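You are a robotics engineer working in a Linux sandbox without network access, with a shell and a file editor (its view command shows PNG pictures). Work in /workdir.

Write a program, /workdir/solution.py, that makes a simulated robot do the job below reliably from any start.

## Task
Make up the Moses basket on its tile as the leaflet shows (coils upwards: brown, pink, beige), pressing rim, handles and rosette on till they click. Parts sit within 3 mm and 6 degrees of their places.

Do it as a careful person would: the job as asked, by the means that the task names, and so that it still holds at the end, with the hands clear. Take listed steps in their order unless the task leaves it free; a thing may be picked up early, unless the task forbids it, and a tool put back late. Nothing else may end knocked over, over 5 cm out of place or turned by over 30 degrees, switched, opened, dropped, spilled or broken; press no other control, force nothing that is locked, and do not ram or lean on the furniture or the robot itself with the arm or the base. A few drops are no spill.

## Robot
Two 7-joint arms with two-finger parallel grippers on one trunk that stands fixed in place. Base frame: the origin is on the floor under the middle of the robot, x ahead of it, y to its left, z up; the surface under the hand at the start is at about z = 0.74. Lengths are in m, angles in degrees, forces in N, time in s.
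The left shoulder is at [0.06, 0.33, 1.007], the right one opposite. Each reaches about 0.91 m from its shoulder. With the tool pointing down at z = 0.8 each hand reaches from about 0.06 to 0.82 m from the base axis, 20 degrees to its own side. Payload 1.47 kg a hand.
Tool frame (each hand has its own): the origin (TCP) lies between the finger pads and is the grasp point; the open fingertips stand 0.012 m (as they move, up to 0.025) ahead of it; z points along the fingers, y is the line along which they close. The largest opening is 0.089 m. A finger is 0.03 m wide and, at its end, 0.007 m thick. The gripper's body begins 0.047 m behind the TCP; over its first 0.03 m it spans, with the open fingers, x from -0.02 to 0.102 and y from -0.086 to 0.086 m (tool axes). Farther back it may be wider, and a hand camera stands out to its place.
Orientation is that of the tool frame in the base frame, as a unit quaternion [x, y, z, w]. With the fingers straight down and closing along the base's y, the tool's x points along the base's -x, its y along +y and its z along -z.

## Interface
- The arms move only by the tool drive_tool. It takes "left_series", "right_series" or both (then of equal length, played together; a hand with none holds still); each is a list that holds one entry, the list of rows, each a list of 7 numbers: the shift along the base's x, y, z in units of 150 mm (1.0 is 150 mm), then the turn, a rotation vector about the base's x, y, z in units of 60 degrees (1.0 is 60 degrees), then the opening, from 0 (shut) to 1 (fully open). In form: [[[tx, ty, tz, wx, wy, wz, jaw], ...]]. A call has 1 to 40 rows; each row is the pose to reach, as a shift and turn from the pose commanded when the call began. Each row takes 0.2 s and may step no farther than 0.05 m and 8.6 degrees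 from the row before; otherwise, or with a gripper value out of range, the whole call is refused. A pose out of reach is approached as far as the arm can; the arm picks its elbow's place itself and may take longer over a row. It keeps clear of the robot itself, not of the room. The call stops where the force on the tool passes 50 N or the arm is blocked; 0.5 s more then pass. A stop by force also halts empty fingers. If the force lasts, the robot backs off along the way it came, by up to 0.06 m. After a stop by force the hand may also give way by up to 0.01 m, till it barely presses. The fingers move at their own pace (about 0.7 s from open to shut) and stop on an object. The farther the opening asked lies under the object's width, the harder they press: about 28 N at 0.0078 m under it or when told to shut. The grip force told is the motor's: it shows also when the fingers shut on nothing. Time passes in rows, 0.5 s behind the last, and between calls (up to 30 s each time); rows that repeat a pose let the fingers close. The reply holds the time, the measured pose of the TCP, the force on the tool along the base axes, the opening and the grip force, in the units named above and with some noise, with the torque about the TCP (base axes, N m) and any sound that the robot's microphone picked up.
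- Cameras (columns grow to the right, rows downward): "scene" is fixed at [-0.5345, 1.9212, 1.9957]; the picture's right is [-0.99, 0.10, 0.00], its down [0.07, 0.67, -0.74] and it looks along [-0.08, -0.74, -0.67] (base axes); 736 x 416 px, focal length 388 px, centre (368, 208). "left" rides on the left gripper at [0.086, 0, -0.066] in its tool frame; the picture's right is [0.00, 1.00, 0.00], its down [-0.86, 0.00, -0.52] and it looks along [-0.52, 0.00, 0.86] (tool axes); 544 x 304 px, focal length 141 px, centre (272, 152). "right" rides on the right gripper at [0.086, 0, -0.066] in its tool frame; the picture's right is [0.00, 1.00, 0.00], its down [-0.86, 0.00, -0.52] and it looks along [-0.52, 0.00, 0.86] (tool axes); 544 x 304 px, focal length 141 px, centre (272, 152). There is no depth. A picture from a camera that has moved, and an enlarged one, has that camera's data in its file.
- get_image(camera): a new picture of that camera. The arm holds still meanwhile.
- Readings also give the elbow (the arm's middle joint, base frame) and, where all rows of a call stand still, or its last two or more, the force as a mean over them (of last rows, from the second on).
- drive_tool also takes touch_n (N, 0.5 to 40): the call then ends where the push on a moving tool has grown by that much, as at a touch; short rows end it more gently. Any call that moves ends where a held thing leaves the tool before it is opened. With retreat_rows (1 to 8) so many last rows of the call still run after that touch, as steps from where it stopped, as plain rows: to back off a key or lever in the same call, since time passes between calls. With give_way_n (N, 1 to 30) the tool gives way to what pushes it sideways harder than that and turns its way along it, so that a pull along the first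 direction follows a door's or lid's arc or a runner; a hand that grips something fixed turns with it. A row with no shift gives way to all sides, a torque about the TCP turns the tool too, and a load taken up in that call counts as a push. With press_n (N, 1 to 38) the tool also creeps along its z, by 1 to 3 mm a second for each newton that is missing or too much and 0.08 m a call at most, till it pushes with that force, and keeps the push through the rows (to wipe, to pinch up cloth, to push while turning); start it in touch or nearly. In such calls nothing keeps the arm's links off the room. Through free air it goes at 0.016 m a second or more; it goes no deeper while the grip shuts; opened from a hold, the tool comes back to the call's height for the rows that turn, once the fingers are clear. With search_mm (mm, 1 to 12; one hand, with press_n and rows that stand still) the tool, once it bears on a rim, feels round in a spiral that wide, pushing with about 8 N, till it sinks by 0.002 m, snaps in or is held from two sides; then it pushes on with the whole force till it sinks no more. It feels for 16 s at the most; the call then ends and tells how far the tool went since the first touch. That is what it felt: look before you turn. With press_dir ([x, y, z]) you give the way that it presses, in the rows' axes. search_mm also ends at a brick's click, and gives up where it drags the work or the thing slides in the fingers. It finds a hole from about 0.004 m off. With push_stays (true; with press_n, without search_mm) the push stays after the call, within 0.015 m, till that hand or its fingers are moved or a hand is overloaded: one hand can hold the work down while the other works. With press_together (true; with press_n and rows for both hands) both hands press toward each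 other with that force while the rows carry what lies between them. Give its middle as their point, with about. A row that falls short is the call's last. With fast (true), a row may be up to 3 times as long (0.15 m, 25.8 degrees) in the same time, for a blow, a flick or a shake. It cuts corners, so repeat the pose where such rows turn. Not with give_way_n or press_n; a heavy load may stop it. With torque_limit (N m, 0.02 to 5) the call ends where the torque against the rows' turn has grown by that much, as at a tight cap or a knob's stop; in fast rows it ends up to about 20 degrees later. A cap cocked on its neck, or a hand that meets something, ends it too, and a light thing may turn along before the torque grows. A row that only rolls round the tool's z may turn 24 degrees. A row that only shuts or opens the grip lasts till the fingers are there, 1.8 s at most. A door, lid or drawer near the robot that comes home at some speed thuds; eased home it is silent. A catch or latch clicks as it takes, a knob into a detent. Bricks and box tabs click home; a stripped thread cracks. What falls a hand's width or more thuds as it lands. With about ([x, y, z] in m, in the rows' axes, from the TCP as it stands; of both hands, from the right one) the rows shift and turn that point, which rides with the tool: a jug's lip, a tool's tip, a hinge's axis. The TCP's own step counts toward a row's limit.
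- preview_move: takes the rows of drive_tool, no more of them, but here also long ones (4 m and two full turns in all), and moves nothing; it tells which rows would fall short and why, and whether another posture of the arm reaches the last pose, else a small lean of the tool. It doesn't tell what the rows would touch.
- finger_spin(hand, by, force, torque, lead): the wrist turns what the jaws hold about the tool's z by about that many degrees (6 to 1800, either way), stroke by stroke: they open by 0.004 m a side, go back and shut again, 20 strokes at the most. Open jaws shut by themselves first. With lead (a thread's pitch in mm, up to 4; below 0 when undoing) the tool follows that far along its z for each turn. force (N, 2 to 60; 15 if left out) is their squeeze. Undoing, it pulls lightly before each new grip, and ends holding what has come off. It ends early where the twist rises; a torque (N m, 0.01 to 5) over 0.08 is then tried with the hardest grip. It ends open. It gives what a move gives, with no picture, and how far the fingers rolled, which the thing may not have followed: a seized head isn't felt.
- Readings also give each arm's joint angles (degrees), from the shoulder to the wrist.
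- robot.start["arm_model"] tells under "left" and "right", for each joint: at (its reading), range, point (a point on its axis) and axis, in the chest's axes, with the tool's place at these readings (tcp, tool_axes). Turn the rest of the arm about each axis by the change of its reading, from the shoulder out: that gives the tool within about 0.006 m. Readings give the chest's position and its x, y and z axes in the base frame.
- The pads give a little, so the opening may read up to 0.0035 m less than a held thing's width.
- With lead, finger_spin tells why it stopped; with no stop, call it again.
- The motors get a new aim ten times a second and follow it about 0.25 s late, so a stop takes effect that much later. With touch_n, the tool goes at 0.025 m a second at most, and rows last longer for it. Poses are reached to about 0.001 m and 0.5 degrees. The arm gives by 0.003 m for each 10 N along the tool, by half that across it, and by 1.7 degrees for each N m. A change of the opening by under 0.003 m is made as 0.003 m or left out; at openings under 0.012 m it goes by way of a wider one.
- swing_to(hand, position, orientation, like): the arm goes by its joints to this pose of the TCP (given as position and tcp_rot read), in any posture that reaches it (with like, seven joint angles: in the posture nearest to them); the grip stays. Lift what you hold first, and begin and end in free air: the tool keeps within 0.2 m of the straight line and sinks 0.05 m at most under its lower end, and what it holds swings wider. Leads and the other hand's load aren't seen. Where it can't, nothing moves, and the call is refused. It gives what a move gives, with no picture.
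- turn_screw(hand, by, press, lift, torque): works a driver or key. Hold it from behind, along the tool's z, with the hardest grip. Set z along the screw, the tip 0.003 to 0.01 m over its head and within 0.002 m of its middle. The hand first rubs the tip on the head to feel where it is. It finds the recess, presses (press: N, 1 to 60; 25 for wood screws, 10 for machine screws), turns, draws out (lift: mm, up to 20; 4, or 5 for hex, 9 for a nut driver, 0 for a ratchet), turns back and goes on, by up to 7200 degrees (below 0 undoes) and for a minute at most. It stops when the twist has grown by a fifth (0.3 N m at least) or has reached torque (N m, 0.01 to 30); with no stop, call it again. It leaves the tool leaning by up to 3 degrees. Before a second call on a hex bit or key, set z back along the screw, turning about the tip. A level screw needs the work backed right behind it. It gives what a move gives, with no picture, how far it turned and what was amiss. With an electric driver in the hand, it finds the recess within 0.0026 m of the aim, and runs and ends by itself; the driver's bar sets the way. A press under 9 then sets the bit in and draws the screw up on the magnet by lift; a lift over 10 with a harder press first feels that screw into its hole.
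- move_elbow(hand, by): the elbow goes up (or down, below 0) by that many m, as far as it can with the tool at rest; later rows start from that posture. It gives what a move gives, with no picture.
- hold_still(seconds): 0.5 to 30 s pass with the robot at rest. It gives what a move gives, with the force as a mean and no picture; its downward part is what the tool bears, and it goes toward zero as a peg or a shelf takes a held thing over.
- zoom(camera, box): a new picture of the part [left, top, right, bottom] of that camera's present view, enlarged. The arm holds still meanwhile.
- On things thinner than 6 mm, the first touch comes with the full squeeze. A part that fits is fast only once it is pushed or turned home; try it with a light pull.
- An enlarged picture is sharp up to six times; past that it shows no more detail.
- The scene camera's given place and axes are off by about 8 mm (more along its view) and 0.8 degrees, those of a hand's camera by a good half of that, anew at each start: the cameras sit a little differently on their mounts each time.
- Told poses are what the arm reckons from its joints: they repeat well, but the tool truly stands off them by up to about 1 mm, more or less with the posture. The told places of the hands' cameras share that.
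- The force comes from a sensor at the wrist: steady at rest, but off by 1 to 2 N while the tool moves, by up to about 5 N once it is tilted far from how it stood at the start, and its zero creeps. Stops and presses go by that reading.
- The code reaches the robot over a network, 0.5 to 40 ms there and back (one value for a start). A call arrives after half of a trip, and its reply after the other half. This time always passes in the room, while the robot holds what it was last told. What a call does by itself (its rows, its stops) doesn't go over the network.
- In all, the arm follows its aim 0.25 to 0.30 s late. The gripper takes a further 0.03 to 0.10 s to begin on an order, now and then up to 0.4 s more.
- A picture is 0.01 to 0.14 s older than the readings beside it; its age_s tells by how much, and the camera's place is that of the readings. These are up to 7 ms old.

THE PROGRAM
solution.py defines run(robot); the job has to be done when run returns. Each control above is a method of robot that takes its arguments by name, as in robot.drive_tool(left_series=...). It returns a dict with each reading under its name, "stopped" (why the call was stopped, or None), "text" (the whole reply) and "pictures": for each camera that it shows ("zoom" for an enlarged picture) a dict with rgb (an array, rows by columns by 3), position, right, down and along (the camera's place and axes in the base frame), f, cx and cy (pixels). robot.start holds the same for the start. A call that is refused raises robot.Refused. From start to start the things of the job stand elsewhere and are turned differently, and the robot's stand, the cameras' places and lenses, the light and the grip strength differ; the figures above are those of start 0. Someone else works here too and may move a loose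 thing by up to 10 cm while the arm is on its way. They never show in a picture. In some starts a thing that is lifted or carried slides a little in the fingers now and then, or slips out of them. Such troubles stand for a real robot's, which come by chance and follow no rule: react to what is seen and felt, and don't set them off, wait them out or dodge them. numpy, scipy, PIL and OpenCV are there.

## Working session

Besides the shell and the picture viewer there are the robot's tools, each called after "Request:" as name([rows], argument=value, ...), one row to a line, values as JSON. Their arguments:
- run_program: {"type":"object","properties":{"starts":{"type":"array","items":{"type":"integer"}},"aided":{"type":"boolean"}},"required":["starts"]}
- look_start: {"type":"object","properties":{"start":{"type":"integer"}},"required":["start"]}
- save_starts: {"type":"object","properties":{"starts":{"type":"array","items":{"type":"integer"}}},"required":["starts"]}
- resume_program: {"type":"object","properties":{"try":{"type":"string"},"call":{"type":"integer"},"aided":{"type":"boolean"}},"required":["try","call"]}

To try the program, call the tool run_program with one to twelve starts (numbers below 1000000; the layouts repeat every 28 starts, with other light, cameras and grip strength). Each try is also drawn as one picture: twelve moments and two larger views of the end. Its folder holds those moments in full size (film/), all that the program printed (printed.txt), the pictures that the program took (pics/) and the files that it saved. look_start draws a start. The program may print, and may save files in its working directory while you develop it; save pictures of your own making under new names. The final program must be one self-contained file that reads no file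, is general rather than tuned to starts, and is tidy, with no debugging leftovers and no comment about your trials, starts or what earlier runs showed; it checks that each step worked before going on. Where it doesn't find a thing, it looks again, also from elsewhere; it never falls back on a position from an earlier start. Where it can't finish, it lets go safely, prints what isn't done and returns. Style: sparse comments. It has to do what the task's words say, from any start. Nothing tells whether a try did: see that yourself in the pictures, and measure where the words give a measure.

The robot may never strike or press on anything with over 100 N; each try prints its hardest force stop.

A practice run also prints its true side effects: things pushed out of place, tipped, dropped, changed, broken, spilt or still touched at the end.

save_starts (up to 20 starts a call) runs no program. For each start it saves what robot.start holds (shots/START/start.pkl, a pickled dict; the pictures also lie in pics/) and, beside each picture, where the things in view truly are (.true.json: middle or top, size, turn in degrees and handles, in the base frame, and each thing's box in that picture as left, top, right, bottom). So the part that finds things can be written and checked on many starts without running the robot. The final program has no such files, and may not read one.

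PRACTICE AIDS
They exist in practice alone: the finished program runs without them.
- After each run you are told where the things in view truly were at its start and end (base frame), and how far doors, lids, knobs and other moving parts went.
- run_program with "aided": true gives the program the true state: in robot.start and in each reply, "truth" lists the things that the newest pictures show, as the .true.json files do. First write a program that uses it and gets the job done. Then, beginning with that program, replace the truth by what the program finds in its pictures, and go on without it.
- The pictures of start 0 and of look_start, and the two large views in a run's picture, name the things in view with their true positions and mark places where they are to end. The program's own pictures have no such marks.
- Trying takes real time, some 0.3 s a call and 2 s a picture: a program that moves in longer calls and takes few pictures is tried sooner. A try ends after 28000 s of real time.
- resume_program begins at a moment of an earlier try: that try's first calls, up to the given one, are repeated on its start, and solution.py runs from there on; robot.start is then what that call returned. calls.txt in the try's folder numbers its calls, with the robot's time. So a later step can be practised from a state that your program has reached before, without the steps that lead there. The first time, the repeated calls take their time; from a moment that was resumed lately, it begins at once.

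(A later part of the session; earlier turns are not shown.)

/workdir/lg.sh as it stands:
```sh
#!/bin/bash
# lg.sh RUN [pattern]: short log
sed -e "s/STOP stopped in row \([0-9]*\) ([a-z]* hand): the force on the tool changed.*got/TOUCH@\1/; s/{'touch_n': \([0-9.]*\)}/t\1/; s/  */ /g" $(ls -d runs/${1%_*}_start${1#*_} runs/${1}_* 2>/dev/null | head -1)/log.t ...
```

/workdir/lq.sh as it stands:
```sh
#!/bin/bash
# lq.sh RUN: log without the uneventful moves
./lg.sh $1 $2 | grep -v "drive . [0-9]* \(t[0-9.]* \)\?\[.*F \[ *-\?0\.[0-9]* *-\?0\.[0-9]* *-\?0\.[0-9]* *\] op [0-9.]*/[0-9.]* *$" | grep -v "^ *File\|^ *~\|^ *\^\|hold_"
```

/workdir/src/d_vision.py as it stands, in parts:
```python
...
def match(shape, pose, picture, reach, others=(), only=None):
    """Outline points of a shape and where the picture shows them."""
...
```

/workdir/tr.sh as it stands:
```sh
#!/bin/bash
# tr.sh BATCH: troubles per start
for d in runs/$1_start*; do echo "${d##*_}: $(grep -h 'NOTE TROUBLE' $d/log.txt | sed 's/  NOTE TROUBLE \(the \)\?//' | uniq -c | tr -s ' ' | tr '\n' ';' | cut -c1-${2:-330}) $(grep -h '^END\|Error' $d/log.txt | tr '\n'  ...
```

```bash
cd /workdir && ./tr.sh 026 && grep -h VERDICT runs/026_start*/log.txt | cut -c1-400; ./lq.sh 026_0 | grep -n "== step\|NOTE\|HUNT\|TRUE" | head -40
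```

```text
start0:  1 lining is not where it was; 3 lining was not found; 3 lining is not where it was; 3 lining was not found; END cpu 410 clock 1814.0 calls 909 
start1:  2 pink coil is not on its seat; 1 basket has moved; 1 fingers did not shut on the lining; 1 lining is not where it was; 8 lining was not found; END cpu 366 clock 1776.8 calls 895 
start12:  1 pink coil slipped out; 1 pink coil is not on its seat; 1 basket has moved; 1 fingers did not shut on the lining; 1 lining is not where it was; 8 lining was not found; END cpu 383 clock 1866.0 calls 911 
start14:  3 first handle slipped out; 2 fingers did not shut on the first handle; 1 first handle slipped out; END cpu 119 clock 1304.1 calls 816 
start2:  1 rosette is not on its seat; 1 rosette is not where it was; 4 basket has moved; 1 fingers did not shut on the rosette; END cpu 141 clock 1575.2 calls 1037 
start25:  1 brown coil is not on its seat; 1 basket has moved; 1 lining is not on its seat; 1 basket has moved; 2 fingers did not shut on the lining; 1 lining is not where it was; 6 lining was not found; END cpu 437 clock 1805.5 calls 904 
start3:  1 brown coil slipped out; 1 rim is not on its seat; 1 basket has moved; 1 rim slipped out; 1 rim is not on its seat; 1 mattress slipped out; 1 mattress is not on its seat; 7 mattress was not found; END cpu 410 clock 2143.0 calls 1126 
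start4:  10 lining was not found; END cpu 339 clock 1330.1 calls 730 
start5:  1 rim is not on its seat; END cpu 156 clock 1226.6 calls 734 
start7:  2 lining slipped out; 1 lining was not found; 2 lining slipped out; 5 lining was not found; END cpu 350 clock 1438.1 calls 668 
start8:  1 beige coil is not on its seat; 1 lining is not where it was; 8 lining was not found; END cpu 338 clock 1638.0 calls 817 
start9:  1 mattress has moved; 1 fingers did not shut on the second handle; 1 second handle slipped out; 1 fingers did not shut on the second handle; 1 second handle slipped out; 2 fingers did not shut on the second handle; 2 second handle slipped out; 1 rosette is not on its seat; 1 rosette is not where it was; 3 basket has moved; 3 ro END cpu 204 clock 2138.3 calls 1355 
VERDICT tile [ 550. -130.  756.  -90.    0.] | lining -1,0,-1 y1 t0; brown  -1,0,0 y1 t0; pink c -1,1,0 y0 t0; beige  -1,1,0 y1 t0; rim -50,139,-42 y-89 t0; mattre -148,180,-15 y6 t0; quilt 193,165,-34 y46 t0; pillow -273,80,-34 y20 t0; hood 414,83,-50 y-180 t4; first  153,-43,-60 y6 t97; second -49,-120,-69 y-84 t97; rosett -360,145,-49 y0 t0
VERDICT tile [ 600. -130.  756.  -90.    0.] | lining 11,-159,-20 y-1 t0; brown  11,-159,-19 y-1 t0; pink c 11,-159,-13 y-1 t6; beige  175,70,-33 y0 t0; rim -53,139,-42 y-74 t0; mattre -223,194,-15 y37 t0; quilt 20,200,-34 y-29 t0; pillow -262,30,-34 y59 t0; hood 281,131,-50 y75 t4; first  -143,-30,-60 y-83 t97; second 255,-14,-60 y-57 t97; rosett -377,162,-49 y-0 t0
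VERDICT tile [600.  20. 756. -90.   0.] | lining 39,-160,-20 y0 t0; brown  39,-160,-19 y0 t0; pink c 39,-160,-10 y0 t6; beige  79,127,-33 y-90 t0; rim -48,157,-42 y-112 t0; mattre -182,181,-15 y9 t0; quilt 195,40,-34 y-27 t0; pillow -238,116,-34 y61 t0; hood 344,162,-50 y-32 t4; first  357,-87,-60 y-88 t97; second 1,-50,-61 y-1 t55; rosett -357,105,-49 y-0 t0
VERDICT tile [550. -30. 756. -90.   0.] | lining 1,1,-1 y0 t0; brown  1,1,0 y0 t0; pink c 0,0,0 y0 t0; beige  1,1,0 y0 t0; rim 1,1,0 y1 t0; mattre 2,1,-0 y-3 t0; quilt -2,2,0 y1 t0; pillow 1,2,0 y3 t0; hood 0,0,0 y1 t4; first  0,1,1 y1 t0; second 1,1,1 y1 t0; rosett 1,1,1 y-0 t0
VERDICT tile [ 562.  -85.  756. -105.    0.] | lining -14,-20,-1 y-70 t0; brown  -13,-21,0 y-69 t0; pink c -13,-21,0 y-69 t0; beige  -13,-21,0 y-70 t0; rim -14,-20,0 y-70 t0; mattre -14,-19,-0 y-72 t0; quilt -20,-28,0 y-71 t0; pillow 5,4,0 y-70 t0; hood 10,16,0 y-70 t4; first  -39,-56,1 y-70 t0; second -39,-4,1 y-70 t0; rosett 92,-5,-49 y-0 t0
VERDICT tile [ 550. -130.  756.  -90.    0.] | lining 149,7,-11 y-3 t0; brown  149,8,-10 y-3 t0; pink c 149,7,5 y-3 t10; beige  129,171,-33 y79 t0; rim 0,120,-42 y0 t0; mattre -129,192,-15 y77 t0; quilt -12,198,-34 y34 t0; pillow -308,126,-34 y-69 t0; hood 281,159,-50 y110 t4; first  -236,-100,-62 y84 t85; second 33,-69,-69 y48 t97; rosett -376,165,-49 y-0 t0
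VERDICT tile [550. -30. 756. -90.   0.] | lining -1,1,-1 y0 t0; brown  -1,1,0 y0 t0; pink c -1,1,0 y-1 t0; beige  -2,1,0 y0 t0; rim -1,1,0 y-1 t0; mattre -2,0,12 y-2 t21; quilt 100,171,-34 y-85 t0; pillow -227,54,-34 y-45 t0; hood 335,125,-50 y-26 t4; first  298,-20,-60 y10 t97; second -23,-109,-69 y18 t97; rosett -279,219,-49 y-0 t0
VERDICT tile [600. -30. 756. -90.   0.] | lining 0,1,-1 y0 t0; brown  1,1,0 y0 t0; pink c 0,0,0 y-1 t0; beige  1,1,0 y0 t0; rim 62,177,-42 y-23 t0; mattre -188,193,-15 y-15 t0; quilt 156,160,-34 y0 t0; pillow -301,111,-34 y84 t0; hood 404,51,-50 y175 t4; first  116,-59,-60 y-65 t97; second -389,45,-60 y-59 t100; rosett -374,73,-49 y-0 t0
VERDICT tile [600. -80. 756. -90.   0.] | lining -1,0,-1 y0 t0; brown  -1,0,0 y0 t0; pink c -1,0,0 y0 t0; beige  -1,0,0 y-1 t0; rim -1,0,0 y-1 t0; mattre -2,0,-0 y-2 t0; quilt -3,0,0 y0 t0; pillow -2,1,0 y2 t0; hood -2,0,0 y-1 t4; first  0,-0,1 y-2 t0; second -1,0,1 y-1 t0; rosett -1,-1,1 y-0 t0
VERDICT tile [562. -25. 756. -90.   0.] | lining -215,-28,-11 y-39 t0; brown  237,-95,-17 y67 t8; pink c -172,75,-24 y0 t0; beige  223,127,-33 y-20 t0; rim -50,151,-42 y135 t0; mattre -162,170,-15 y51 t0; quilt 74,206,-34 y-67 t0; pillow -249,114,-34 y-44 t0; hood 340,24,-50 y65 t4; first  310,-112,-64 y54 t81; second -144,-172,-69 y-65 t97; rosett -330,181,-49 y-0 t0
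VERDICT tile [ 600. -180.  756.  -90.    0.] | lining 1,0,-1 y0 t0; brown  1,0,0 y0 t0; pink c 0,0,0 y0 t0; beige  2,0,8 y0 t10; rim 72,179,-42 y-48 t0; mattre -164,210,-15 y6 t0; quilt -60,143,-34 y13 t0; pillow -221,91,-34 y15 t0; hood 269,198,-50 y5 t4; first  -55,-172,-69 y-83 t97; second -185,-179,-69 y42 t97; rosett -341,83,-49 y-0 t0
VERDICT tile [ 551. -130.  756.  -90.    0.] | lining 0,-1,-1 y-1 t0; brown  0,-1,0 y-1 t0; pink c 0,0,0 y-1 t0; beige  1,-1,0 y-2 t0; rim 0,-1,0 y-1 t0; mattre 0,1,-0 y-1 t0; quilt 1,0,0 y0 t0; pillow 1,-1,0 y1 t0; hood -1,0,0 y-1 t4; first  1,-1,1 y-1 t0; second 0,-1,1 y-1 t0; rosett 142,-31,-49 y-0 t0
2: TRUE first handle [ 533. -283. 752. 96. 97.]
3: TRUE first handle [ 404. -81. 743. -174. 97.]
4: TRUE first handle [ 533. -283. 752. 96. 97.]
5: TRUE first handle [ 404. -81. 743. -174. 97.]
6: TRUE first handle [ 533. -283. 752. 96. 97.]
7: TRUE first handle [ 404. -81. 743. -174. 97.]
8: TRUE first handle [ 533. -283. 752. 96. 97.]
9: TRUE first handle [ 404. -81. 743. -174. 97.]
10: TRUE first handle [ 533. -283. 752. 96. 97.]
11: TRUE first handle [ 404. -81. 743. -174. 97.]
12: TRUE first handle [ 533. -283. 752. 96. 97.]
13: TRUE first handle [ 404. -81. 743. -174. 97.]
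14: TRUE first handle [ 533. -283. 752. 96. 97.]
15: TRUE first handle [ 404. -81. 743. -174. 97.]
16: TRUE first handle [ 533. -283. 752. 96. 97.]
17: TRUE first handle [ 404. -81. 743. -174. 97.]
18: TRUE first handle [ 533. -283. 752. 96. 97.]
19: TRUE first handle [ 404. -81. 743. -174. 97.]
20: TRUE first handle [ 533. -283. 752. 96. 97.]
21: TRUE first handle [ 404. -81. 743. -174. 97.]
22: TRUE first handle [ 533. -283. 752. 96. 97.]
23: TRUE first handle [ 404. -81. 743. -174. 97.]
24: TRUE first handle [ 533. -283. 752. 96. 97.]
25: TRUE first handle [ 404. -81. 743. -174. 97.]
26: TRUE first handle [ 533. -283. 752. 96. 97.]
27: TRUE first handle [ 404. -81. 743. -174. 97.]
28: TRUE first handle [ 533. -283. 752. 96. 97.]
29: TRUE first handle [ 404. -81. 743. -174. 97.]
30: TRUE first handle [ 533. -283. 752. 96. 97.]
31: TRUE first handle [ 404. -81. 743. -174. 97.]
32: TRUE first handle [ 533. -283. 752. 96. 97.]
33: TRUE first handle [ 404. -81. 743. -174. 97.]
34: TRUE first handle [ 533. -283. 752. 96. 97.]
35: TRUE first handle [ 404. -81. 743. -174. 97.]
36: TRUE first handle [ 533. -283. 752. 96. 97.]
37: TRUE first handle [ 404. -81. 743. -174. 97.]
38: TRUE first handle [ 533. -283. 752. 96. 97.]
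39: TRUE first handle [ 404. -81. 743. -174. 97.]
40: TRUE first handle [ 533. -283. 752. 96. 97.]
41: TRUE first handle [ 404. -81. 743. -174. 97.]
```

```bash
cd /workdir && cat > st.sh <<'E'
#!/bin/bash
# st.sh RUN FROM TO [width]: quiet log between call numbers
./lq.sh $1 $4 | awk -v a=$2 -v b=$3 '{if(match($0,/#[0-9]+/)){n=substr($0,RSTART+1,RLENGTH-1)+0} if(n>=a&&n<=b)print}' | grep -v "TRUE \(first\|second\) handle" 
E
chmod +x st.sh; cat > ss.sh <<'E'
#!/bin/bash
# ss.sh RUN: steps and notes only
./lq.sh $1 $2 | grep "== step\|NOTE\|HUNT\|TRUE\| plan \|STOP" | grep -v "TRUE \(first\|second\) handle\|NOTE reach" 
E
chmod +x ss.sh; ./ss.sh 026_0 | head -30; ./ss.sh 026_4 | head -24
```

```text
== step lining #74
 plan lining (449.8 109.3 745.6 y132.7 t8.0) ('right', 'pitch', 0.0, 'width 44.0', True)
 NOTE short -0.2 of 5.0 off [-0.04 0.06]
 NOTE seated lining [ 0.06 0.14 -0. ] [-0.01 -0. -0.15] 0.7609427609427609
== step brown coil #99
 plan brown coil (485.0 -508.1 746.0 y140.9 t12.0) ('right', 'pitch', 0.0, 'width 53.6', True)
 NOTE short 31.1 of 34.6 off [-0.88 -0.23]
 TRUE brown twine coil [ 550. -129. 768. 91. 0.]
 NOTE seated brown coil [-0.51 -0.15 0. ] [-0. -0. 0.73] 0.9602272727272727
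== step pink coil #123
 plan pink coil (614.5 75.4 749.4 y75.0 t0.0) ('right', 'pitch', 0.0, 'width 55.4', True)
 NOTE short 17.4 of 25.6 off [-0.24 0.67]
 TRUE pink twine coil [ 551. -129. 777. -91. 0.]
 NOTE seated pink coil [-1.31 0.07 -0. ] [-0. -0. -0.31] 0.94
== step beige coil #190
 plan beige coil (620.3 -304.4 749.4 y90.0 t0.0) ('right', 'pitch', 0.0, 'width 57.1', True)
 NOTE short 0.4 of 16.6 off [-0.45 -0.3 ]
 NOTE seated beige coil [-0.61 0.36 0. ] [-0. -0. -0.1] 0.8588235294117647
== step rim #216
 plan lining (557.1 -145.3 749.4 y73.0 t0.0) ('right', 'pitch', 0.0, 'width 44.0', True)
 NOTE TROUBLE the lining is not where it was
== step lining #263
 HUNT lining False False true [ 550. -129. 778. 91. 0.]
 HUNT lining False False true [ 550. -129. 778. 91. 0.]
 HUNT lining False False true [ 550. -129. 778. 91. 0.]
 NOTE TROUBLE the lining was not found
== step lining #332
 HUNT lining False False true [ 550. -129. 778. 91. 0.]
 HUNT lining False False true [ 550. -129. 778. 91. 0.]
 HUNT lining False False true [ 550. -129. 778. 91. 0.]
== step lining #74
 plan lining (510.7 195.1 746.0 y34.3 t8.0) ('left', 'pitch', 0.0, 'width 44.0', True)
 #82 158.9s drive l 2 [503.3 196.1 788.2] F [0.5 0.5 0.7] op 41.3/1.6 STOP stopped in row 2 (left hand): the held thing left the tool; the commanded pose is now the measu
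 NOTE short 3.6 of 5.0 off [0.45 0.64]
 NOTE short 3.6 of 5.0 off [0.56 0.3 ]
 NOTE short -0.7 of 5.0 off [-0.71 -0.26]
 NOTE seated lining [ 0.09 0.58 -0. ] [-0. -0. -0.16] 0.7762711864406779
== step brown coil #104
 plan brown coil (542.5 -212.5 749.2 y165.0 t0.0) ('right', 'pitch', 0.0, 'width 53.6', True)
 NOTE short 30.1 of 34.6 off [0.24 0.34]
 TRUE brown twine coil [601. -30. 768. 90. 0.]
 NOTE seated brown coil [ 0.57 0.23 -0. ] [ 0. -0. -0.12] 0.8026315789473685
== step pink coil #131
 plan pink coil (664.6 115.0 749.2 y150.0 t0.0) ('left', 'pitch', 0.0, 'width 55.4', True)
 NOTE short 21.8 of 25.6 off [-0.24 -0.12]
 TRUE pink twine coil [600. -31. 777. 90. 0.]
 NOTE seated pink coil [-0.99 -0.44 -0. ] [-0. -0. -0.04] 0.9656862745098039
== step beige coil #199
 plan beige coil (658.8 -184.7 749.2 y75.0 t0.0) ('right', 'pitch', 0.0, 'width 57.1', True)
 NOTE short 11.2 of 16.6 off [-0.62 -0.25]
 TRUE beige twine coil [601. -31. 786. -90. 0.]
 NOTE seated beige coil [-0.21 -0.25 -0. ] [-0. 0. -1.05] 0.8350877192982457
== step rim #226
 HUNT lining False False true [601. -30. 778. -90. 0.]
```

```bash
cd /workdir && ./st.sh 026_0 190 265; ./st.sh 026_4 226 262
```

```text
== step beige coil #190
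 take beige coil #190
 plan beige coil (620.3 -304.4 749.4 y90.0 t0.0) ('right', 'pitch', 0.0, 'width 57.1', True)
 fit042 refine (620.4 -304.3 750.6 y90.4 t0.3) d [ 0.17 -0.11 1.21] [ 0.06 -0.29 0.43] q 0.81
 fit043 refine (620.4 -304.7 749.5 y90.4 t0.3) d [-0.39 0.01 0.1 ] [ 0.01 0.27 -0.07] q 0.79
 fit044 refine (620.4 -304.3 750.6 y90.4 t0.3) d [1.02 0.39 1.2 ] [ 0.07 -0.28 0.43] q 0.81
 fit045 refine (620.4 -304.7 749.5 y90.4 t0.3) d [-0.39 0.02 0.1 ] [ 0.01 0.27 -0.07] q 0.79
 fit046 refine (620.1 -304.6 750.2 y90.3 t0.2) d [0.07 0.28 0.73] [-0.16 -0.16 -0.03] q 0.94
 fit047 refine (620.2 -305.0 749.5 y90.4 t0.4) d [-0.39 -0.06 0.17] [-0.02 0.4 0.09] q 0.92
 fit048 refine (620.3 -304.4 750.4 y90.8 t1.3) d [ 0.61 -0.09 0.9 ] [ 1.32 -0.48 0.33] q 0.87
 fit049 refine (620.3 -304.8 749.5 y90.5 t0.3) d [-0.46 0.05 0.17] [ 0.01 0.27 -0.22] q 0.84
 #198 350.9s drive r 13 t2 [ 620.1 -305.1 768.2] F [-0.3 0.3 0.2] op 68.8/0.2 TOUCH@8 
 NOTE reach 0.1 left 1.6
 fit050 gauge (620.3 -304.5 750.2 y90.5 t0.1) d [-0.49 0.18 0.06] [ 0.03 -0.2 -0.01] q 0.92
 fit051 gauge (620.3 -304.4 750.4 y90.5 t0.1) d [0.11 0.01 0.14] [ 0.04 -0.1 0.01] q 0.92
 held off by [-1.09 -0.16 0.04] [ 0.04 0.25 -0.2 ]
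 fit_on right #203
 fit052 gauge (551.4 -129.7 806.3 y-90.1 t0.5) d [ 0.23 -0.04 0.27] [-0.26 -0.17 -0.2 ] q 0.90
 fit053 gauge (551.5 -129.7 806.3 y-90.3 t0.8) d [0.02 0.04 0.05] [-0.38 -0.02 -0.15] q 0.90
 held off by [-0.94 -0.23 -0.23] [-0.22 0.42 0. ]
 fit054 follow (551.3 -129.1 759.4 y-88.9 t0.0) d [-0.69 0.28 0. ] [ 0. -0. 1.09] q 0.86
 #211 374.1s drive r 23 t2.0 [ 550.9 -129.6 805.3] F [-0.2 -0.1 0.5] op 57.2/5.4 TOUCH@21 
 NOTE short 0.4 of 16.6 off [-0.45 -0.3 ]
 fit055 follow (551.0 -129.7 759.4 y-89.5 t0.0) d [ 0.58 -0.3 -0. ] [-0. 0. -0.53] q 0.45
 fit056 inspect (551.7 -128.5 782.3 y-89.0 t0.0) d [-0.61 0.36 0. ] [-0. -0. -0.1] q 0.86
 NOTE seated beige coil [-0.61 0.36 0. ] [-0. -0. -0.1] 0.8588235294117647
== step rim #216
 find_basket #216
 overview #216
 #252 419.7s drive r 3 [634.8 -45. 994. ] F [-0.4 -0.3 1. ] op 88.7/0.0 
 fit057 find_basket (415.1 -281.8 759.4 y-89.8 t0.0) d [-0.95 -4.99 -0. ] [-0. 0. 0.23] q 0.23
 fit058 find_basket (415.1 -281.8 759.4 y-89.8 t0.0) d [0. 0. 0.] [0. 0. 0.] q 0.00
 fit059 find_basket (415.1 -281.8 764.3 y-89.8 t0.0) d [0. 0. 0.] [0. 0. 0.] q 0.00
 fit060 find_basket (415.1 -281.8 773.3 y-89.8 t0.0) d [0. 0. 0.] [0. 0. 0.] q 0.00
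 fit061 find_basket (415.1 -281.8 782.3 y-89.8 t0.0) d [0. 0. 0.] [0. 0. 0.] q 0.00
 survey lining (557.1 -145.3 749.4 y73.0 t0.0); brown coil NONE; pink coil NONE; beige coil NONE; rim (690.0 -79.6 749.4 y2.0 t0.0); mattress (730.2 19.2 749.4 y96.0 t0.0
 take lining #258
 plan lining (557.1 -145.3 749.4 y73.0 t0.0) ('right', 'pitch', 0.0, 'width 44.0', True)
 fit062 refine (556.7 -144.1 748.9 y77.8 t2.0) d [ 0.95 0.7 -0.45] [ 1.8 -0.9 4.83] q 0.18
 fit063 refine (557.6 -144.5 749.4 y78.4 t0.0) d [ 0.18 -0.3 -0. ] [ 0. -0. 0.54] q 0.16
 fit064 refine (554.4 -123.1 749.0 y111.5 t1.8) d [-0.31 1.32 -0.32] [-0.06 1.84 -4.51] q 0.26
 fit065 refine (554.3 -122.8 749.4 y111.2 t0.0) d [-0.28 -0.01 -0. ] [ 0. 0.01 -0.33] q 0.25
 fit066 refine (543.2 -147.8 749.1 y119.4 t3.0) d [ 2.64 0.7 -0.3 ] [ 0.02 -3.04 -0.57] q 0.17
 fit067 refine (542.6 -148.1 749.4 y119.7 t0.0) d [1.07 0.75 0. ] [-0. 0. 0.3] q 0.16
 fit068 refine (553.7 -124.0 748.5 y112.0 t2.0) d [ 0.61 1.12 -0.91] [ 1.15 1.69 -2.02] q 0.26
 fit069 refine (553.6 -123.1 749.4 y113.1 t0.0) d [ 0.32 0.06 -0.01] [ 0.01 -0. 1.06] q 0.26
 fit070 refine (542.6 -147.4 749.0 y120.9 t1.2) d [ 1.16 1.63 -0.37] [ 1.2 -0.01 0.92] q 0.16
 fit071 refine (542.7 -147.2 749.4 y121.0 t0.0) d [ 0.15 0.24 -0. ] [0. 0.01 0.1 ] q 0.17
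 NOTE TROUBLE the lining is not where it was
== step lining #263
 hunt lining [ 557.13 -145.26 769.01] #263
== step rim #226
 find_basket #226
 overview #226
 fit061 find_basket (600.5 -30.8 759.2 y-90.0 t0.0) d [0.42 0.43 0. ] [ 0. -0. -0.03] q 0.99
 fit062 find_basket (600.9 -31.8 758.3 y-91.2 t1.2) d [ 0.99 0.47 -0.83] [ 1.18 -0.06 -1.2 ] q 0.35
 fit063 find_basket (601.5 -31.6 763.6 y-90.2 t0.3) d [ 0.76 1.04 -0.43] [-0.14 -0.24 -0.14] q 0.69
 fit064 find_basket (600.8 -31.3 773.2 y-90.7 t0.1) d [0.46 0.34 0.13] [ 0.05 0.07 -0.66] q 0.66
 fit065 find_basket (601.0 -31.8 781.8 y-90.5 t1.3) d [ 0.98 0.59 -0.26] [-0.9 -0.99 -0.49] q 0.86
 survey lining NONE; rim (778.0 -93.0 749.2 y66.0 t0.0); mattress (794.6 156.4 749.2 y75.0 t0.0); quilt (759.9 -196.0 749.2 y92.0 t0.0); pillow (711.7 296.8 749.2 y-4.0 t
```

```bash
cd /workdir && ./ss.sh 026_2 | tail -42; ./ss.sh 026_9 | tail -75
```

```text
 NOTE short 7.9 of 6.0 off [-0.37 -0.52]
 NOTE short 2.1 of 6.0 off [-0.16 0.26]
 TRUE ribbon rosette [ 551. -228. 806. -134. 0.]
 NOTE seated rosette [-1.77 0. -0. ] [ 0. -0. 0.15] 0.8547008547008547
== step rosette #601
 NOTE seated rosette [0. 0. 0.] [ 0. -0. -0.] 0.0
 NOTE TROUBLE the rosette is not on its seat
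== step rosette #651
 plan rosette (545.7 -251.6 758.9 y-8.0 t0.0) ('right', 'pitch', 0.0, 'width 12.0', True)
 NOTE TROUBLE the rosette is not where it was
== step rosette #696
 HUNT rosette (550.0 -227.2 801.4 y-88.4 t5.9) [ 550.09 -227.08 807.16] true [ 551. -228. 806. -134. 0.]
 plan rosette (550.0 -227.2 801.4 y-88.4 t5.9) ('right', 'pitch', 0.0, 'width 12.0', True)
 NOTE TROUBLE the basket has moved
== step rosette #722
 TRUE ribbon rosette [ 560. -299. 755. -134. 0.]
 plan rosette (559.1 -297.2 748.9 y-4.0 t0.0) ('right', 'pitch', 0.0, 'width 12.0', True)
 TRUE hessian lining [ 546. -66. 778. -175. 0.]
 TRUE brown twine coil [ 545. -67. 768. -174. 0.]
 TRUE pink twine coil [545. -67. 777. 6. 0.]
 TRUE beige twine coil [ 545. -67. 786. -175. 0.]
 TRUE oval mattress [ 547. -66. 773. -177. 0.]
 TRUE tiny pillow [571. -65. 788. 5. 0.]
 TRUE gingham quilt [ 538. -67. 787. -176. 0.]
 TRUE gingham hood [ 584. -63. 815. -175. 4.]
 TRUE pinned rim [ 546. -66. 798. -175. 0.]
 TRUE small marble tile [ 562. -85. 756. -105. 0.]
 NOTE TROUBLE the basket has moved
== step rosette #790
 TRUE ribbon rosette [520. 161. 755. 144. 0.]
 plan rosette (517.9 163.8 748.9 y-6.0 t0.0) ('right', 'pitch', 0.0, 'width 12.0', True)
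 NOTE TROUBLE the basket has moved
== step rosette #854
 plan rosette (540.4 -202.3 748.9 y4.0 t0.0) ('right', 'pitch', -22, 'width 12.0', False)
 plan rosette (540.1 -202.5 749.3 y6.7 t10.3) ('right', 'pitch', -22, 'width 12.0', False)
== step rosette #917
 plan rosette (520.0 -220.0 748.9 y0.0 t0.0) ('right', 'pitch', 0.0, 'width 12.0', True)
 NOTE TROUBLE the basket has moved
== step rosette #939
 TRUE ribbon rosette [ 520. -221. 755. -30. 0.]
 plan rosette (521.2 -216.3 758.9 y8.0 t0.0) ('right', 'pitch', 0.0, 'width 12.0', True)
 NOTE TROUBLE the fingers did not shut on the rosette
 #564 974.7s drive r 2 [448. -56.5 772.3] F [-0.9 -0.6 0.9] op 6.1/0.2 STOP stopped in row 2 (right hand): the held thing left the tool; the commanded pose is now the mea
 NOTE TROUBLE the second handle slipped out
== step second handle #567
 HUNT second handle (454.3 -67.0 745.2 y154.2 t97.8) [460.23 -54.67 743.3 ] true [460. -54. 743. 155. 97.]
 plan second handle (454.3 -67.0 745.2 y154.2 t97.8) ('right', 'pitch', -12, 'width 8.2', False)
 #591 1034.1s drive r 2 [449.1 -56.3 772.9] F [-1. -0.5 0.6] op 6.1/0.1 STOP stopped in row 2 (right hand): the force on the tool passed its limit at 50 N (the readings a
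 NOTE TROUBLE the fingers did not shut on the second handle
== step second handle #629
 plan second handle (454.5 -67.1 745.9 y155.9 t98.0) ('right', 'pitch', -12, 'width 8.2', False)
 plan second handle (457.3 -67.4 745.9 y158.0 t98.0) ('right', 'pitch', -12, 'width 8.2', False)
 NOTE TROUBLE the second handle slipped out
== step second handle #643
 HUNT second handle (458.1 -66.6 745.3 y161.0 t97.7) [462.6 -53.75 743.43] true [462. -53. 743. 161. 97.]
 plan second handle (458.1 -66.6 745.3 y161.0 t97.7) ('right', 'pitch', -12, 'width 8.2', False)
 NOTE TROUBLE the fingers did not shut on the second handle
== step second handle #703
 plan second handle (458.0 -66.7 745.7 y159.7 t98.0) ('right', 'pitch', 12, 'width 8.2', False)
 plan second handle (457.7 -62.4 745.9 y164.3 t98.0) ('right', 'pitch', -12, 'width 8.2', False)
 NOTE TROUBLE the fingers did not shut on the second handle
== step second handle #753
 plan second handle (458.1 -62.3 745.9 y165.7 t98.0) ('right', 'pitch', -12, 'width 8.2', False)
 plan second handle (459.9 -61.9 745.9 y168.4 t98.0) ('right', 'pitch', -12, 'width 8.2', False)
 NOTE TROUBLE the second handle slipped out
== step second handle #767
 HUNT second handle (459.7 -61.5 745.6 y166.1 t98.3) [462.97 -48.25 743.63] true [462. -48. 743. 166. 97.]
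 plan second handle (459.7 -61.5 745.6 y166.1 t98.3) ('right', 'pitch', -12, 'width 8.2', False)
 NOTE TROUBLE the second handle slipped out
== step second handle #791
 HUNT second handle (439.6 -70.7 745.7 y-136.9 t99.3) [430.28 -60.8 743.44] true [430. -60. 743. 42. 97.]
 plan second handle (439.6 -70.7 745.7 y-136.9 t99.3) ('right', 'pitch', 0, 'width 28.2', False)
== step second handle #815
 plan second handle (526.8 -11.8 754.9 y-150.0 t98.0) ('left', 'pitch', 0.0, 'width 28.2', True)
 NOTE short 1.5 of 6.0 off [-0.29 0.43]
 TRUE gingham hood [551. -92. 815. -90. 3.]
 NOTE seated second handle [-0.38 0.03 0. ] [ 0. -0. 0.28] 0.8333333333333334
== step rosette #867
 plan rosette (628.0 216.8 749.5 y6.0 t0.0) ('left', 'pitch', 0, 'width 12.0', False)
== step rosette #881
 plan rosette (580.0 100.0 749.5 y0.0 t0.0) ('right', 'pitch', 0.0, 'width 12.0', True)
 NOTE short 6.1 of 6.0 off [-0.1 0.71]
 NOTE short 6.1 of 6.0 off [0.76 0.05]
 NOTE short 1.4 of 6.0 off [-1.54 -0.49]
 NOTE seated rosette [-2.02 -0.45 0. ] [ 0. -0. 0.21] 0.9369369369369369
== step rosette #921
 NOTE seated rosette [0. 0. 0.] [ 0. -0. -0.] 0.0
 NOTE TROUBLE the rosette is not on its seat
== step rosette #971
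 plan rosette (546.8 -194.3 759.5 y0.0 t0.0) ('right', 'pitch', 0, 'width 12.0', False)
 NOTE TROUBLE the rosette is not where it was
== step rosette #1020
 HUNT rosette (549.6 -179.8 802.1 y-88.2 t0.0) [ 549.63 -179.39 807.88] true [ 549. -179. 806. -64. 0.]
 plan rosette (549.6 -179.8 802.1 y-88.2 t0.0) ('right', 'pitch', 0.0, 'width 12.0', True)
 NOTE TROUBLE the basket has moved
== step rosette #1045
 TRUE ribbon rosette [ 540. -240. 755. -68. 0.]
 plan rosette (540.6 -241.0 749.5 y2.0 t0.0) ('right', 'pitch', 0.0, 'width 12.0', True)
 NOTE short 5.2 of 6.0 off [ 0.8 -0.33]
 NOTE short 5.8 of 6.0 off [1.6 0.33]
 NOTE short 6.4 of 6.0 off [-0.32 -0.06]
 NOTE short 6.3 of 6.0 off [0.93 1.31]
 NOTE short 6.3 of 6.0 off [ 0.58 -0.6 ]
 NOTE TROUBLE the basket has moved
== step rosette #1137
 TRUE ribbon rosette [ 540. -242. 755. 172. 0.]
 plan rosette (540.4 -239.2 749.5 y8.0 t0.0) ('right', 'pitch', 0.0, 'width 12.0', True)
 NOTE TROUBLE the basket has moved
== step rosette #1201
 HUNT rosette False False true [ 520. -321. 755. 78. 0.]
 NOTE TROUBLE the rosette was not found
== step rosette #1281
 HUNT rosette False False true [ 520. -321. 755. 78. 0.]
 NOTE TROUBLE the rosette was not found
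== step rosette #1317
 HUNT rosette False False true [ 520. -321. 755. 78. 0.]
 NOTE TROUBLE the rosette was not found
```

```bash
cd /workdir && ./st.sh 026_2 578 655 | cut -c1-150; ./st.sh 026_2 696 792 | cut -c1-150 | grep -v refine
```

```text
 #581 940.8s drive r 13 t2.0 [ 550.3 -225.2 833.5] F [-0.1 -0.3 0.1] op 11.9/17.1 TOUCH@3 
 NOTE short 7.8 of 6.0 off [-1.45 0.37]
 #585 946.0s drive r 13 t2.0 [ 551.2 -227.5 832.7] F [-0.4 -0.4 -0.1] op 11.9/16.7 TOUCH@5 
 NOTE short 7.0 of 6.0 off [0.64 1.22]
 #589 951.2s drive r 13 t2.0 [ 549.2 -226.3 833.6] F [-0.4 -0.2 0.3] op 11.9/17.0 TOUCH@3 
 NOTE short 7.9 of 6.0 off [-0.37 -0.52]
 fit271 gauge (548.5 -226.5 812.1 y-89.1 t0.4) d [ 0.08 -0.04 -0.01] [-0.01 0.42 -0.01] q 0.53
 fit272 gauge (548.7 -225.2 812.7 y-88.9 t2.2) d [-1.38 0.28 0.65] [ 0.18 -2.55 0.21] q 1.00
 held off by [-2.03 0.29 1.61] [0.44 3.5 0.04]
 fit273 follow (548.8 -177.9 791.3 y-88.2 t0.5) d [0.25 0.4 0. ] [-0. -0. 0.53] q 0.83
 #596 959.1s drive r 13 t2.0 [ 550.9 -229.1 829. ] F [-0.3 -0.1 0.5] op 11.9/16.9 TOUCH@10 
 NOTE short 2.1 of 6.0 off [-0.16 0.26]
 TRUE ribbon rosette [ 551. -228. 806. -134. 0.]
 fit274 follow (548.9 -178.3 791.3 y-88.1 t0.9) d [0.39 0.12 0. ] [-0. -0. 0.1] q 0.50
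 fit275 inspect (550.2 -225.4 798.5 y-88.1 t0.9) d [-1.77 0. -0. ] [ 0. -0. 0.15] q 0.85
 NOTE seated rosette [-1.77 0. -0. ] [ 0. -0. 0.15] 0.8547008547008547
== step rosette #601
 find_basket #601
 overview #601
 #615 980.5s drive l 3 [635.8 325. 994.6] F [ 1.1 -0.1 0.2] op 88.9/0.0 
 fit276 find_basket (414.7 -281.1 758.9 y-89.9 t2.4) d [ 0.07 -5.74 -0.2 ] [-0. -0. 0.13] q 0.22
 survey bias [-0.71 0.24 -0.79]
 press_home rosette #643
 fit277 follow (415.6 -281.8 791.3 y-88.7 t3.1) d [0. 0. 0.] [ 0. -0. -0.] q 0.00
 fit278 inspect (417.0 -331.1 798.4 y-88.7 t3.1) d [0. 0. 0.] [ 0. -0. -0.] q 0.00
 NOTE seated rosette [0. 0. 0.] [ 0. -0. -0.] 0.0
 NOTE TROUBLE the rosette is not on its seat
== step rosette #651
 find_basket #651
 overview #651
== step rosette #696
 hunt rosette [ 545.75 -251.62 764.68] #696
 fit281 hunt (550.0 -227.2 801.4 y-88.4 t5.9) d [-1.58 -0.72 3.1 ] [-0.91 -1.46 -0.01] q 0.84
 fit282 hunt (545.2 -226.9 805.2 y-92.2 t80.1) d [-0.2 -0.76 0.18] [-14.43 -2.79 -2.31] q 0.58
 fit283 hunt (549.0 -226.1 801.6 y-100.9 t12.4) d [-0.95 2.68 1.33] [30.74 4.03 -4.3 ] q 0.74
 fit284 hunt (550.2 -228.0 810.5 y39.3 t163.8) d [-0.11 -1.04 2.06] [-14.84 7.01 0.71] q 0.77
 fit285 hunt (550.2 -226.1 801.6 y-89.7 t8.6) d [1.69 0.31 0.2 ] [ 5.15 -16.35 0.16] q 0.82
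 fit286 hunt (554.3 -225.0 804.8 y-10.2 t78.1) d [-0.15 0.83 0.82] [-4.93 7.81 -2.61] q 0.53
 fit287 hunt (545.0 -225.7 805.8 y82.3 t88.5) d [-0.08 -1.88 -0.17] [-2.98 -0.31 -1.71] q 0.64
 HUNT rosette (550.0 -227.2 801.4 y-88.4 t5.9) [ 550.09 -227.08 807.16] true [ 551. -228. 806. -134. 0.]
 take rosette #708
 plan rosette (550.0 -227.2 801.4 y-88.4 t5.9) ('right', 'pitch', 0.0, 'width 12.0', True)
 NOTE reach -0.4 left 43.5
 fit291 gauge (549.0 -228.1 802.5 y-90.8 t7.3) d [ 1.08 -0.08 -0.04] [ 0. -0.4 0.05] q 1.00
 fit292 gauge (549.0 -227.0 801.2 y-90.8 t7.6) d [-1.16 0.02 -1.17] [ 0.03 -0.55 0.06] q 1.00
 held off by [ 0.72 0.07 -0.4 ] [-0.04 0.27 0.1 ]
 fit_on right #718
 fit293 gauge (549.6 -228.4 811.7 y-88.6 t5.8) d [-0.03 -0.02 -0.14] [ 0.01 -1.32 0. ] q 1.00
 fit294 gauge (549.5 -228.0 811.2 y-88.6 t6.6) d [-0.36 0. -0.46] [ 0.06 -1.92 0.01] q 1.00
 held off by [ 0.07 0.09 -0.25] [-0.03 1.6 0.09]
 fit295 follow (548.2 -179.1 791.2 y-89.3 t5.6) d [-0.49 -1.1 -0. ] [ 0. 0. -0.9] q 0.52
 NOTE TROUBLE the basket has moved
== step rosette #722
 lay_down right #722
 fit296 gauge (549.7 -228.4 811.8 y-88.6 t6.2) d [ 0.02 0. -0.08] [ 0.01 -1.2 0.01] q 1.00
 fit297 gauge (549.7 -228.3 811.6 y-88.4 t7.0) d [-0.1 0.05 -0.18] [ 0.1 -1.47 0.19] q 1.00
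 held off by [-0.46 0.1 -0.14] [-0.02 2.8 0.08]
 #725 1140.2s drive r 18 t2 [ 560.5 -300.4 777.5] F [0. 0.3 0.2] op 11.9/17.2 TOUCH@15 
 TRUE ribbon rosette [ 560. -299. 755. -134. 0.]
 find_basket #728
 overview #728
 #769 1199.5s drive l 19 [374.3 148.6 893.1] F [ 1.2 0. -0.1] op 88.9/0.1 
 fit298 find_basket (417.0 149.2 758.9 y-91.4 t8.0) d [ 0.59 -7.14 -0. ] [-0. -0. 4.6] q 0.13
 survey rosette (559.1 -297.2 748.9 y-4.0 t0.0); bias [-0.71 0.24 -0.79]
 take rosette #772
 plan rosette (559.1 -297.2 748.9 y-4.0 t0.0) ('right', 'pitch', 0.0, 'width 12.0', True)
 #781 1218.8s drive r 13 t2 [ 561.1 -297.7 774. ] F [-0.4 -0.3 0.5] op 24.1/0.2 TOUCH@9 
 NOTE reach -0.2 left 3.9
 fit307 gauge (561.2 -297.9 751.7 y-7.9 t1.4) d [ 1.38 -0.15 -0.06] [-0.03 -0.82 -0.02] q 1.00
 fit308 gauge (560.0 -297.7 750.3 y-7.9 t3.8) d [-1.28 0.06 -1.41] [ 0.04 -2.76 -0.07] q 1.00
 held off by [1.28 0.12 0.12] [-0.05 0.94 -0.28]
 fit_on right #786
 TRUE hessian lining [ 546. -66. 778. -175. 0.]
 TRUE brown twine coil [ 545. -67. 768. -174. 0.]
 TRUE pink twine coil [545. -67. 777. 6. 0.]
 TRUE beige twine coil [ 545. -67. 786. -175. 0.]
 TRUE oval mattress [ 547. -66. 773. -177. 0.]
 TRUE tiny pillow [571. -65. 788. 5. 0.]
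 TRUE gingham quilt [ 538. -67. 787. -176. 0.]
 TRUE gingham hood [ 584. -63. 815. -175. 4.]
 TRUE pinned rim [ 546. -66. 798. -175. 0.]
 TRUE small marble tile [ 562. -85. 756. -105. 0.]
 fit309 gauge (415.5 100.5 810.1 y-90.3 t2.5) d [-0.09 -0.02 -0.24] [-0.01 -2.61 -0.03] q 1.00
 fit310 gauge (415.6 101.9 808.7 y-90.3 t3.5) d [-1.44 0.07 -1.32] [ 0.07 -1.01 0.02] q 1.00
 held off by [-0.04 0.14 0.41] [-0.06 3.56 -0.25]
 fit311 follow (416.8 148.5 790.4 y-90.3 t13.8) d [0. 0. 0.] [ 0. -0. -0.] q 0.00
 NOTE TROUBLE the basket has moved
== step rosette #790
 lay_down right #790
 fit312 gauge (415.5 100.6 810.0 y-90.4 t4.3) d [-0.06 0. -0.15] [-0. -1.83 -0.05] q 1.00
 fit313 gauge (415.6 101.8 808.8 y-90.5 t3.9) d [-1.32 0.07 -1.05] [ 0.07 0.42 -0.15] q 1.00
 held off by [-0.94 0.14 0.63] [-0.05 5.38 -0.2 ]
```

```bash
cd /workdir && for r in 1 12 25 8; do echo "--- $r"; ./ss.sh 026_$r | grep -v "plan\|HUNT\|not found\|== step lining" | head -24 | cut -c1-130; done
```

```text
--- 1
 NOTE short -0.6 of 5.0 off [-0.55 -0.28]
 NOTE seated lining [ 1. -0.4 -0. ] [-0.01 -0. -0.19] 0.7457044673539519
== step brown coil #98
 NOTE short 21.0 of 34.6 off [-0.39 -0.12]
 TRUE brown twine coil [ 600. -130. 768. -89. 0.]
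 NOTE seated brown coil [-1.74 0.2 0. ] [ 0. -0. 0.81] 0.9760479041916168
== step pink coil #124
== step pink coil #138
 NOTE short 22.3 of 25.6 off [ 0.01 -0.1 ]
 TRUE pink twine coil [ 600. -131. 790. 91. 8.]
 NOTE seated pink coil [-1.84 -2. 0. ] [ 0. -0. 3.65] 0.458128078817734
 NOTE TROUBLE the pink coil is not on its seat
== step pink coil #171
 NOTE short 22.6 of 25.6 off [-0.05 -0.13]
 TRUE pink twine coil [ 600. -131. 790. -89. 8.]
 NOTE seated pink coil [-1.95 -1.65 0. ] [ 0. -0. 2.42] 0.44660194174757284
 NOTE TROUBLE the pink coil is not on its seat
== step pink coil #207
 TRUE hessian lining [ 600. -130. 807. -89. 4.]
 TRUE brown twine coil [ 599. -130. 797. -89. 4.]
 TRUE hessian lining [ 600. -133. 803. 107. 3.]
 TRUE brown twine coil [ 600. -132. 793. 107. 3.]
 TRUE hessian lining [ 599. -132. 802. 92. 3.]
 TRUE brown twine coil [ 599. -132. 792. 92. 3.]
--- 12
 NOTE short 3.6 of 5.0 off [-0.04 0.19]
 NOTE short 0.8 of 5.0 off [-0.09 -0.11]
 NOTE seated lining [ 0.4 0.26 -0. ] [-0.01 -0.01 -0.24] 0.7716262975778547
== step brown coil #100
 NOTE short 21.8 of 34.6 off [-0.77 0.4 ]
 TRUE brown twine coil [600. 20. 768. -90. 0.]
 NOTE seated brown coil [-1.53 -0.07 0. ] [-0. 0. 0.29] 0.9938271604938271
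== step pink coil #127
 #142 253.5s drive l 26 [583.8 159. 824.5] F [-0.4 0.2 0.2] op 52.8/0.1 STOP stopped in row 5 (left hand): the held thing left the
 NOTE TROUBLE the pink coil slipped out
== step pink coil #142
 NOTE short 15.8 of 25.6 off [-0.57 -0.52]
 NOTE seated pink coil [-2.45 -2.28 0. ] [ 0. -0. 4.47] 0.5555555555555556
 NOTE TROUBLE the pink coil is not on its seat
== step pink coil #179
 TRUE hessian lining [600. 19. 809. 90. 0.]
 TRUE brown twine coil [600. 19. 799. -90. 0.]
 TRUE hessian lining [600. 18. 805. -68. 8.]
 TRUE brown twine coil [600. 19. 795. 112. 8.]
 TRUE hessian lining [600. 20. 804. -91. 9.]
 TRUE brown twine coil [600. 21. 794. 89. 9.]
 TRUE hessian lining [600. 19. 797. -91. 9.]
 TRUE brown twine coil [600. 21. 787. 89. 9.]
 NOTE TROUBLE the basket has moved
--- 25
 NOTE short 4.1 of 5.0 off [-0.15 -0.35]
 NOTE short 0.5 of 5.0 off [0.46 0.55]
 NOTE seated lining [ 1.3 -0.3 -0. ] [ 0. -0.01 -0.57] 0.8604651162790697
== step brown coil #102
 NOTE short 33.2 of 34.6 off [0.68 0.66]
 TRUE hessian lining [ 549. -129. 784. 90. 0.]
 TRUE hessian lining [ 549. -130. 782. 91. 1.]
 TRUE hessian lining [ 550. -130. 778. 91. 0.]
 NOTE short 32.9 of 34.6 off [0.45 0.22]
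 TRUE hessian lining [ 549. -130. 785. 90. 0.]
 TRUE hessian lining [ 548. -128. 785. 88. 1.]
 TRUE hessian lining [ 548. -129. 783. 88. 3.]
 TRUE hessian lining [ 549. -129. 779. 90. 0.]
 NOTE short 32.2 of 34.6 off [-0.61 0.36]
 TRUE hessian lining [ 549. -129. 785. 89. 0.]
 TRUE hessian lining [ 549. -129. 783. 89. 1.]
 TRUE hessian lining [ 550. -130. 778. 90. 0.]
 NOTE short 31.8 of 34.6 off [0.29 1.22]
 TRUE brown twine coil [ 550. -130. 790. -90. 8.]
 NOTE seated brown coil [ 0.03 0.46 -0. ] [0. 0. 0.48] 0.36585365853658536
 NOTE TROUBLE the brown coil is not on its seat
== step brown coil #141
 TRUE hessian lining [ 549. -130. 809. 90. 0.]
 TRUE hessian lining [ 549. -129. 806. -68. 8.]
--- 8
 #107 200.6s drive r 12 t2.0 [ 600. -182. 801.] F [0.3 0.3 0.1] op 42.6/1.5 STOP stopped in row 11 (right hand): the held thing le
 NOTE short -0.6 of 5.0 off [-0.15 0.14]
 NOTE seated lining [ 1.38 0.09 -0. ] [-0. -0. -0.59] 0.864406779661017
== step brown coil #112
 NOTE short 28.8 of 34.6 off [-0.36 0.19]
 TRUE brown twine coil [ 600. -180. 768. -90. 0.]
 NOTE seated brown coil [-1.64 -0.47 -0. ] [-0. 0. 0.43] 0.9314285714285714
== step pink coil #138
 NOTE short 18.4 of 25.6 off [-0.28 0.06]
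 TRUE pink twine coil [ 600. -180. 777. 90. 0.]
 NOTE seated pink coil [-1.23 -0.02 -0. ] [-0. -0. 0.67] 0.8706467661691543
== step beige coil #164
 NOTE short 8.1 of 16.6 off [0.36 0.08]
 NOTE seated beige coil [ 0.86 1.26 -0. ] [ 0. 0. -2.86] 0.5777777777777777
 NOTE TROUBLE the beige coil is not on its seat
== step beige coil #190
 NOTE TROUBLE the lining is not where it was
```

```bash
cd /workdir && cat truth.py; python - <<'E'
import json,glob
f=sorted(glob.glob('shots/0/pics/*.true.json'))
seen={}
for x in f:
    d=json.load(open(x))
    for t in (d['things'] if isinstance(d,dict) else d):
        seen[t['name']]=t
for t in seen.values(): print({k:v for k,v in t.items() if k!='box'})
E
grep -h "NOTE short\|== step" runs/02[56]_start*/log.txt | awk '/== step/{p=$3" "$4} /short/{print p,$3,$5}' | grep coil | sort | awk '{a[$1]=a[$1]" "$3} END{for(k in a)print k,a[k]}'
```

```text
import json,glob
def truth(s):
    d={}
    for c in ('scene','left','right'):
        for t in json.load(open(f'shots/{s}/pics/000_{c}.true.json'))['things']:
            k=t['name']
            if k=='twine handle':
                k+=' %.3f %.3f'%tuple(t['centre'][:2])
            d[k]=t
    return d
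if __name__=='__main__':
    import collections,pickle
    by=collections.defaultdict(list)
    for s in range(28):
        for k,t in truth(s).items(): by[t['name']].append((s,t))
    for n,l in by.items():
        print(n,len(l))
        for s,t in l: print('  ',s,t['centre'],t['size'] if s==l[0][0] or t['size']!=l[0][1]['size'] else '',t['yaw'],t['tilt'],t['foot_top_z'],{k:v for k,v in t.items() if k not in('name','centre','size','yaw','tilt','foot_top_z','box')} or '')
{'name': 'hessian lining', 'centre': [0.446, 0.109, 0.765], 'size': [0.095, 0.051, 0.039], 'yaw': -47.0, 'tilt': 8, 'foot_top_z': [0.738, 0.791]}
{'name': 'brown twine coil', 'centre': [0.484, -0.508, 0.75], 'size': [0.098, 0.054, 0.009], 'yaw': 140.0, 'tilt': 12, 'foot_top_z': [0.739, 0.76]}
{'name': 'pink twine coil', 'centre': [0.614, 0.074, 0.753], 'size': [0.1, 0.055, 0.009], 'yaw': 75.0, 'tilt': 0, 'foot_top_z': [0.749, 0.758]}
{'name': 'beige twine coil', 'centre': [0.62, -0.305, 0.753], 'size': [0.103, 0.057, 0.009], 'yaw': -90.0, 'tilt': 0, 'foot_top_z': [0.749, 0.758]}
{'name': 'oval mattress', 'centre': [0.73, 0.018, 0.758], 'size': [0.08, 0.036, 0.019], 'yaw': 96.0, 'tilt': 0, 'foot_top_z': [0.749, 0.768]}
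{'name': 'tiny pillow', 'centre': [0.63, 0.17, 0.754], 'size': [0.016, 0.025, 0.01], 'yaw': -70.0, 'tilt': 0, 'foot_top_z': [0.749, 0.759]}
{'name': 'gingham quilt', 'centre': [0.715, -0.332, 0.753], 'size': [0.046, 0.033, 0.009], 'yaw': 136.0, 'tilt': 0, 'foot_top_z': [0.749, 0.758]}
{'name': 'gingham hood', 'centre': [0.633, -0.507, 0.765], 'size': [0.029, 0.055, 0.032], 'yaw': 90.0, 'tilt': 4, 'foot_top_z': [0.748, 0.782]}
{'name': 'pinned rim', 'centre': [0.689, -0.08, 0.756], 'size': [0.106, 0.059, 0.014], 'yaw': -179.0, 'tilt': 0, 'foot_top_z': [0.749, 0.763]}
{'name': 'twine handle', 'centre': [0.533, -0.283, 0.752], 'size': [0.028, 0.008, 0.028], 'yaw': 96.0, 'tilt': 97, 'foot_top_z': [0.746, 0.758]}
{'name': 'small marble tile', 'centre': [0.55, -0.13, 0.756], 'size': [0.15, 0.11, 0.015], 'yaw': -90.0, 'tilt': 0, 'foot_top_z': [0.749, 0.764]}
{'name': 'green project board', 'centre': [0.635, -0.13, 0.747], 'size': [0.78, 0.32, 0.014], 'yaw': -90.0, 'tilt': 0, 'foot_top_z': [0.74, 0.754]}
brown  -0.6 0.2 0.3 21.0 21.8 21.9 27.2 28.8 29.4 30.1 31.1 31.8 32.2 32.9 33.2
beige  0.3 0.4 0.5 11.2 11.3 13.5 2.8 8.1
pink  0.3 1.4 1.4 15.8 16.2 17.4 18.4 21.8 21.8 22.3 22.6 26.1 26.9 27.0 27.2 27.4
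```

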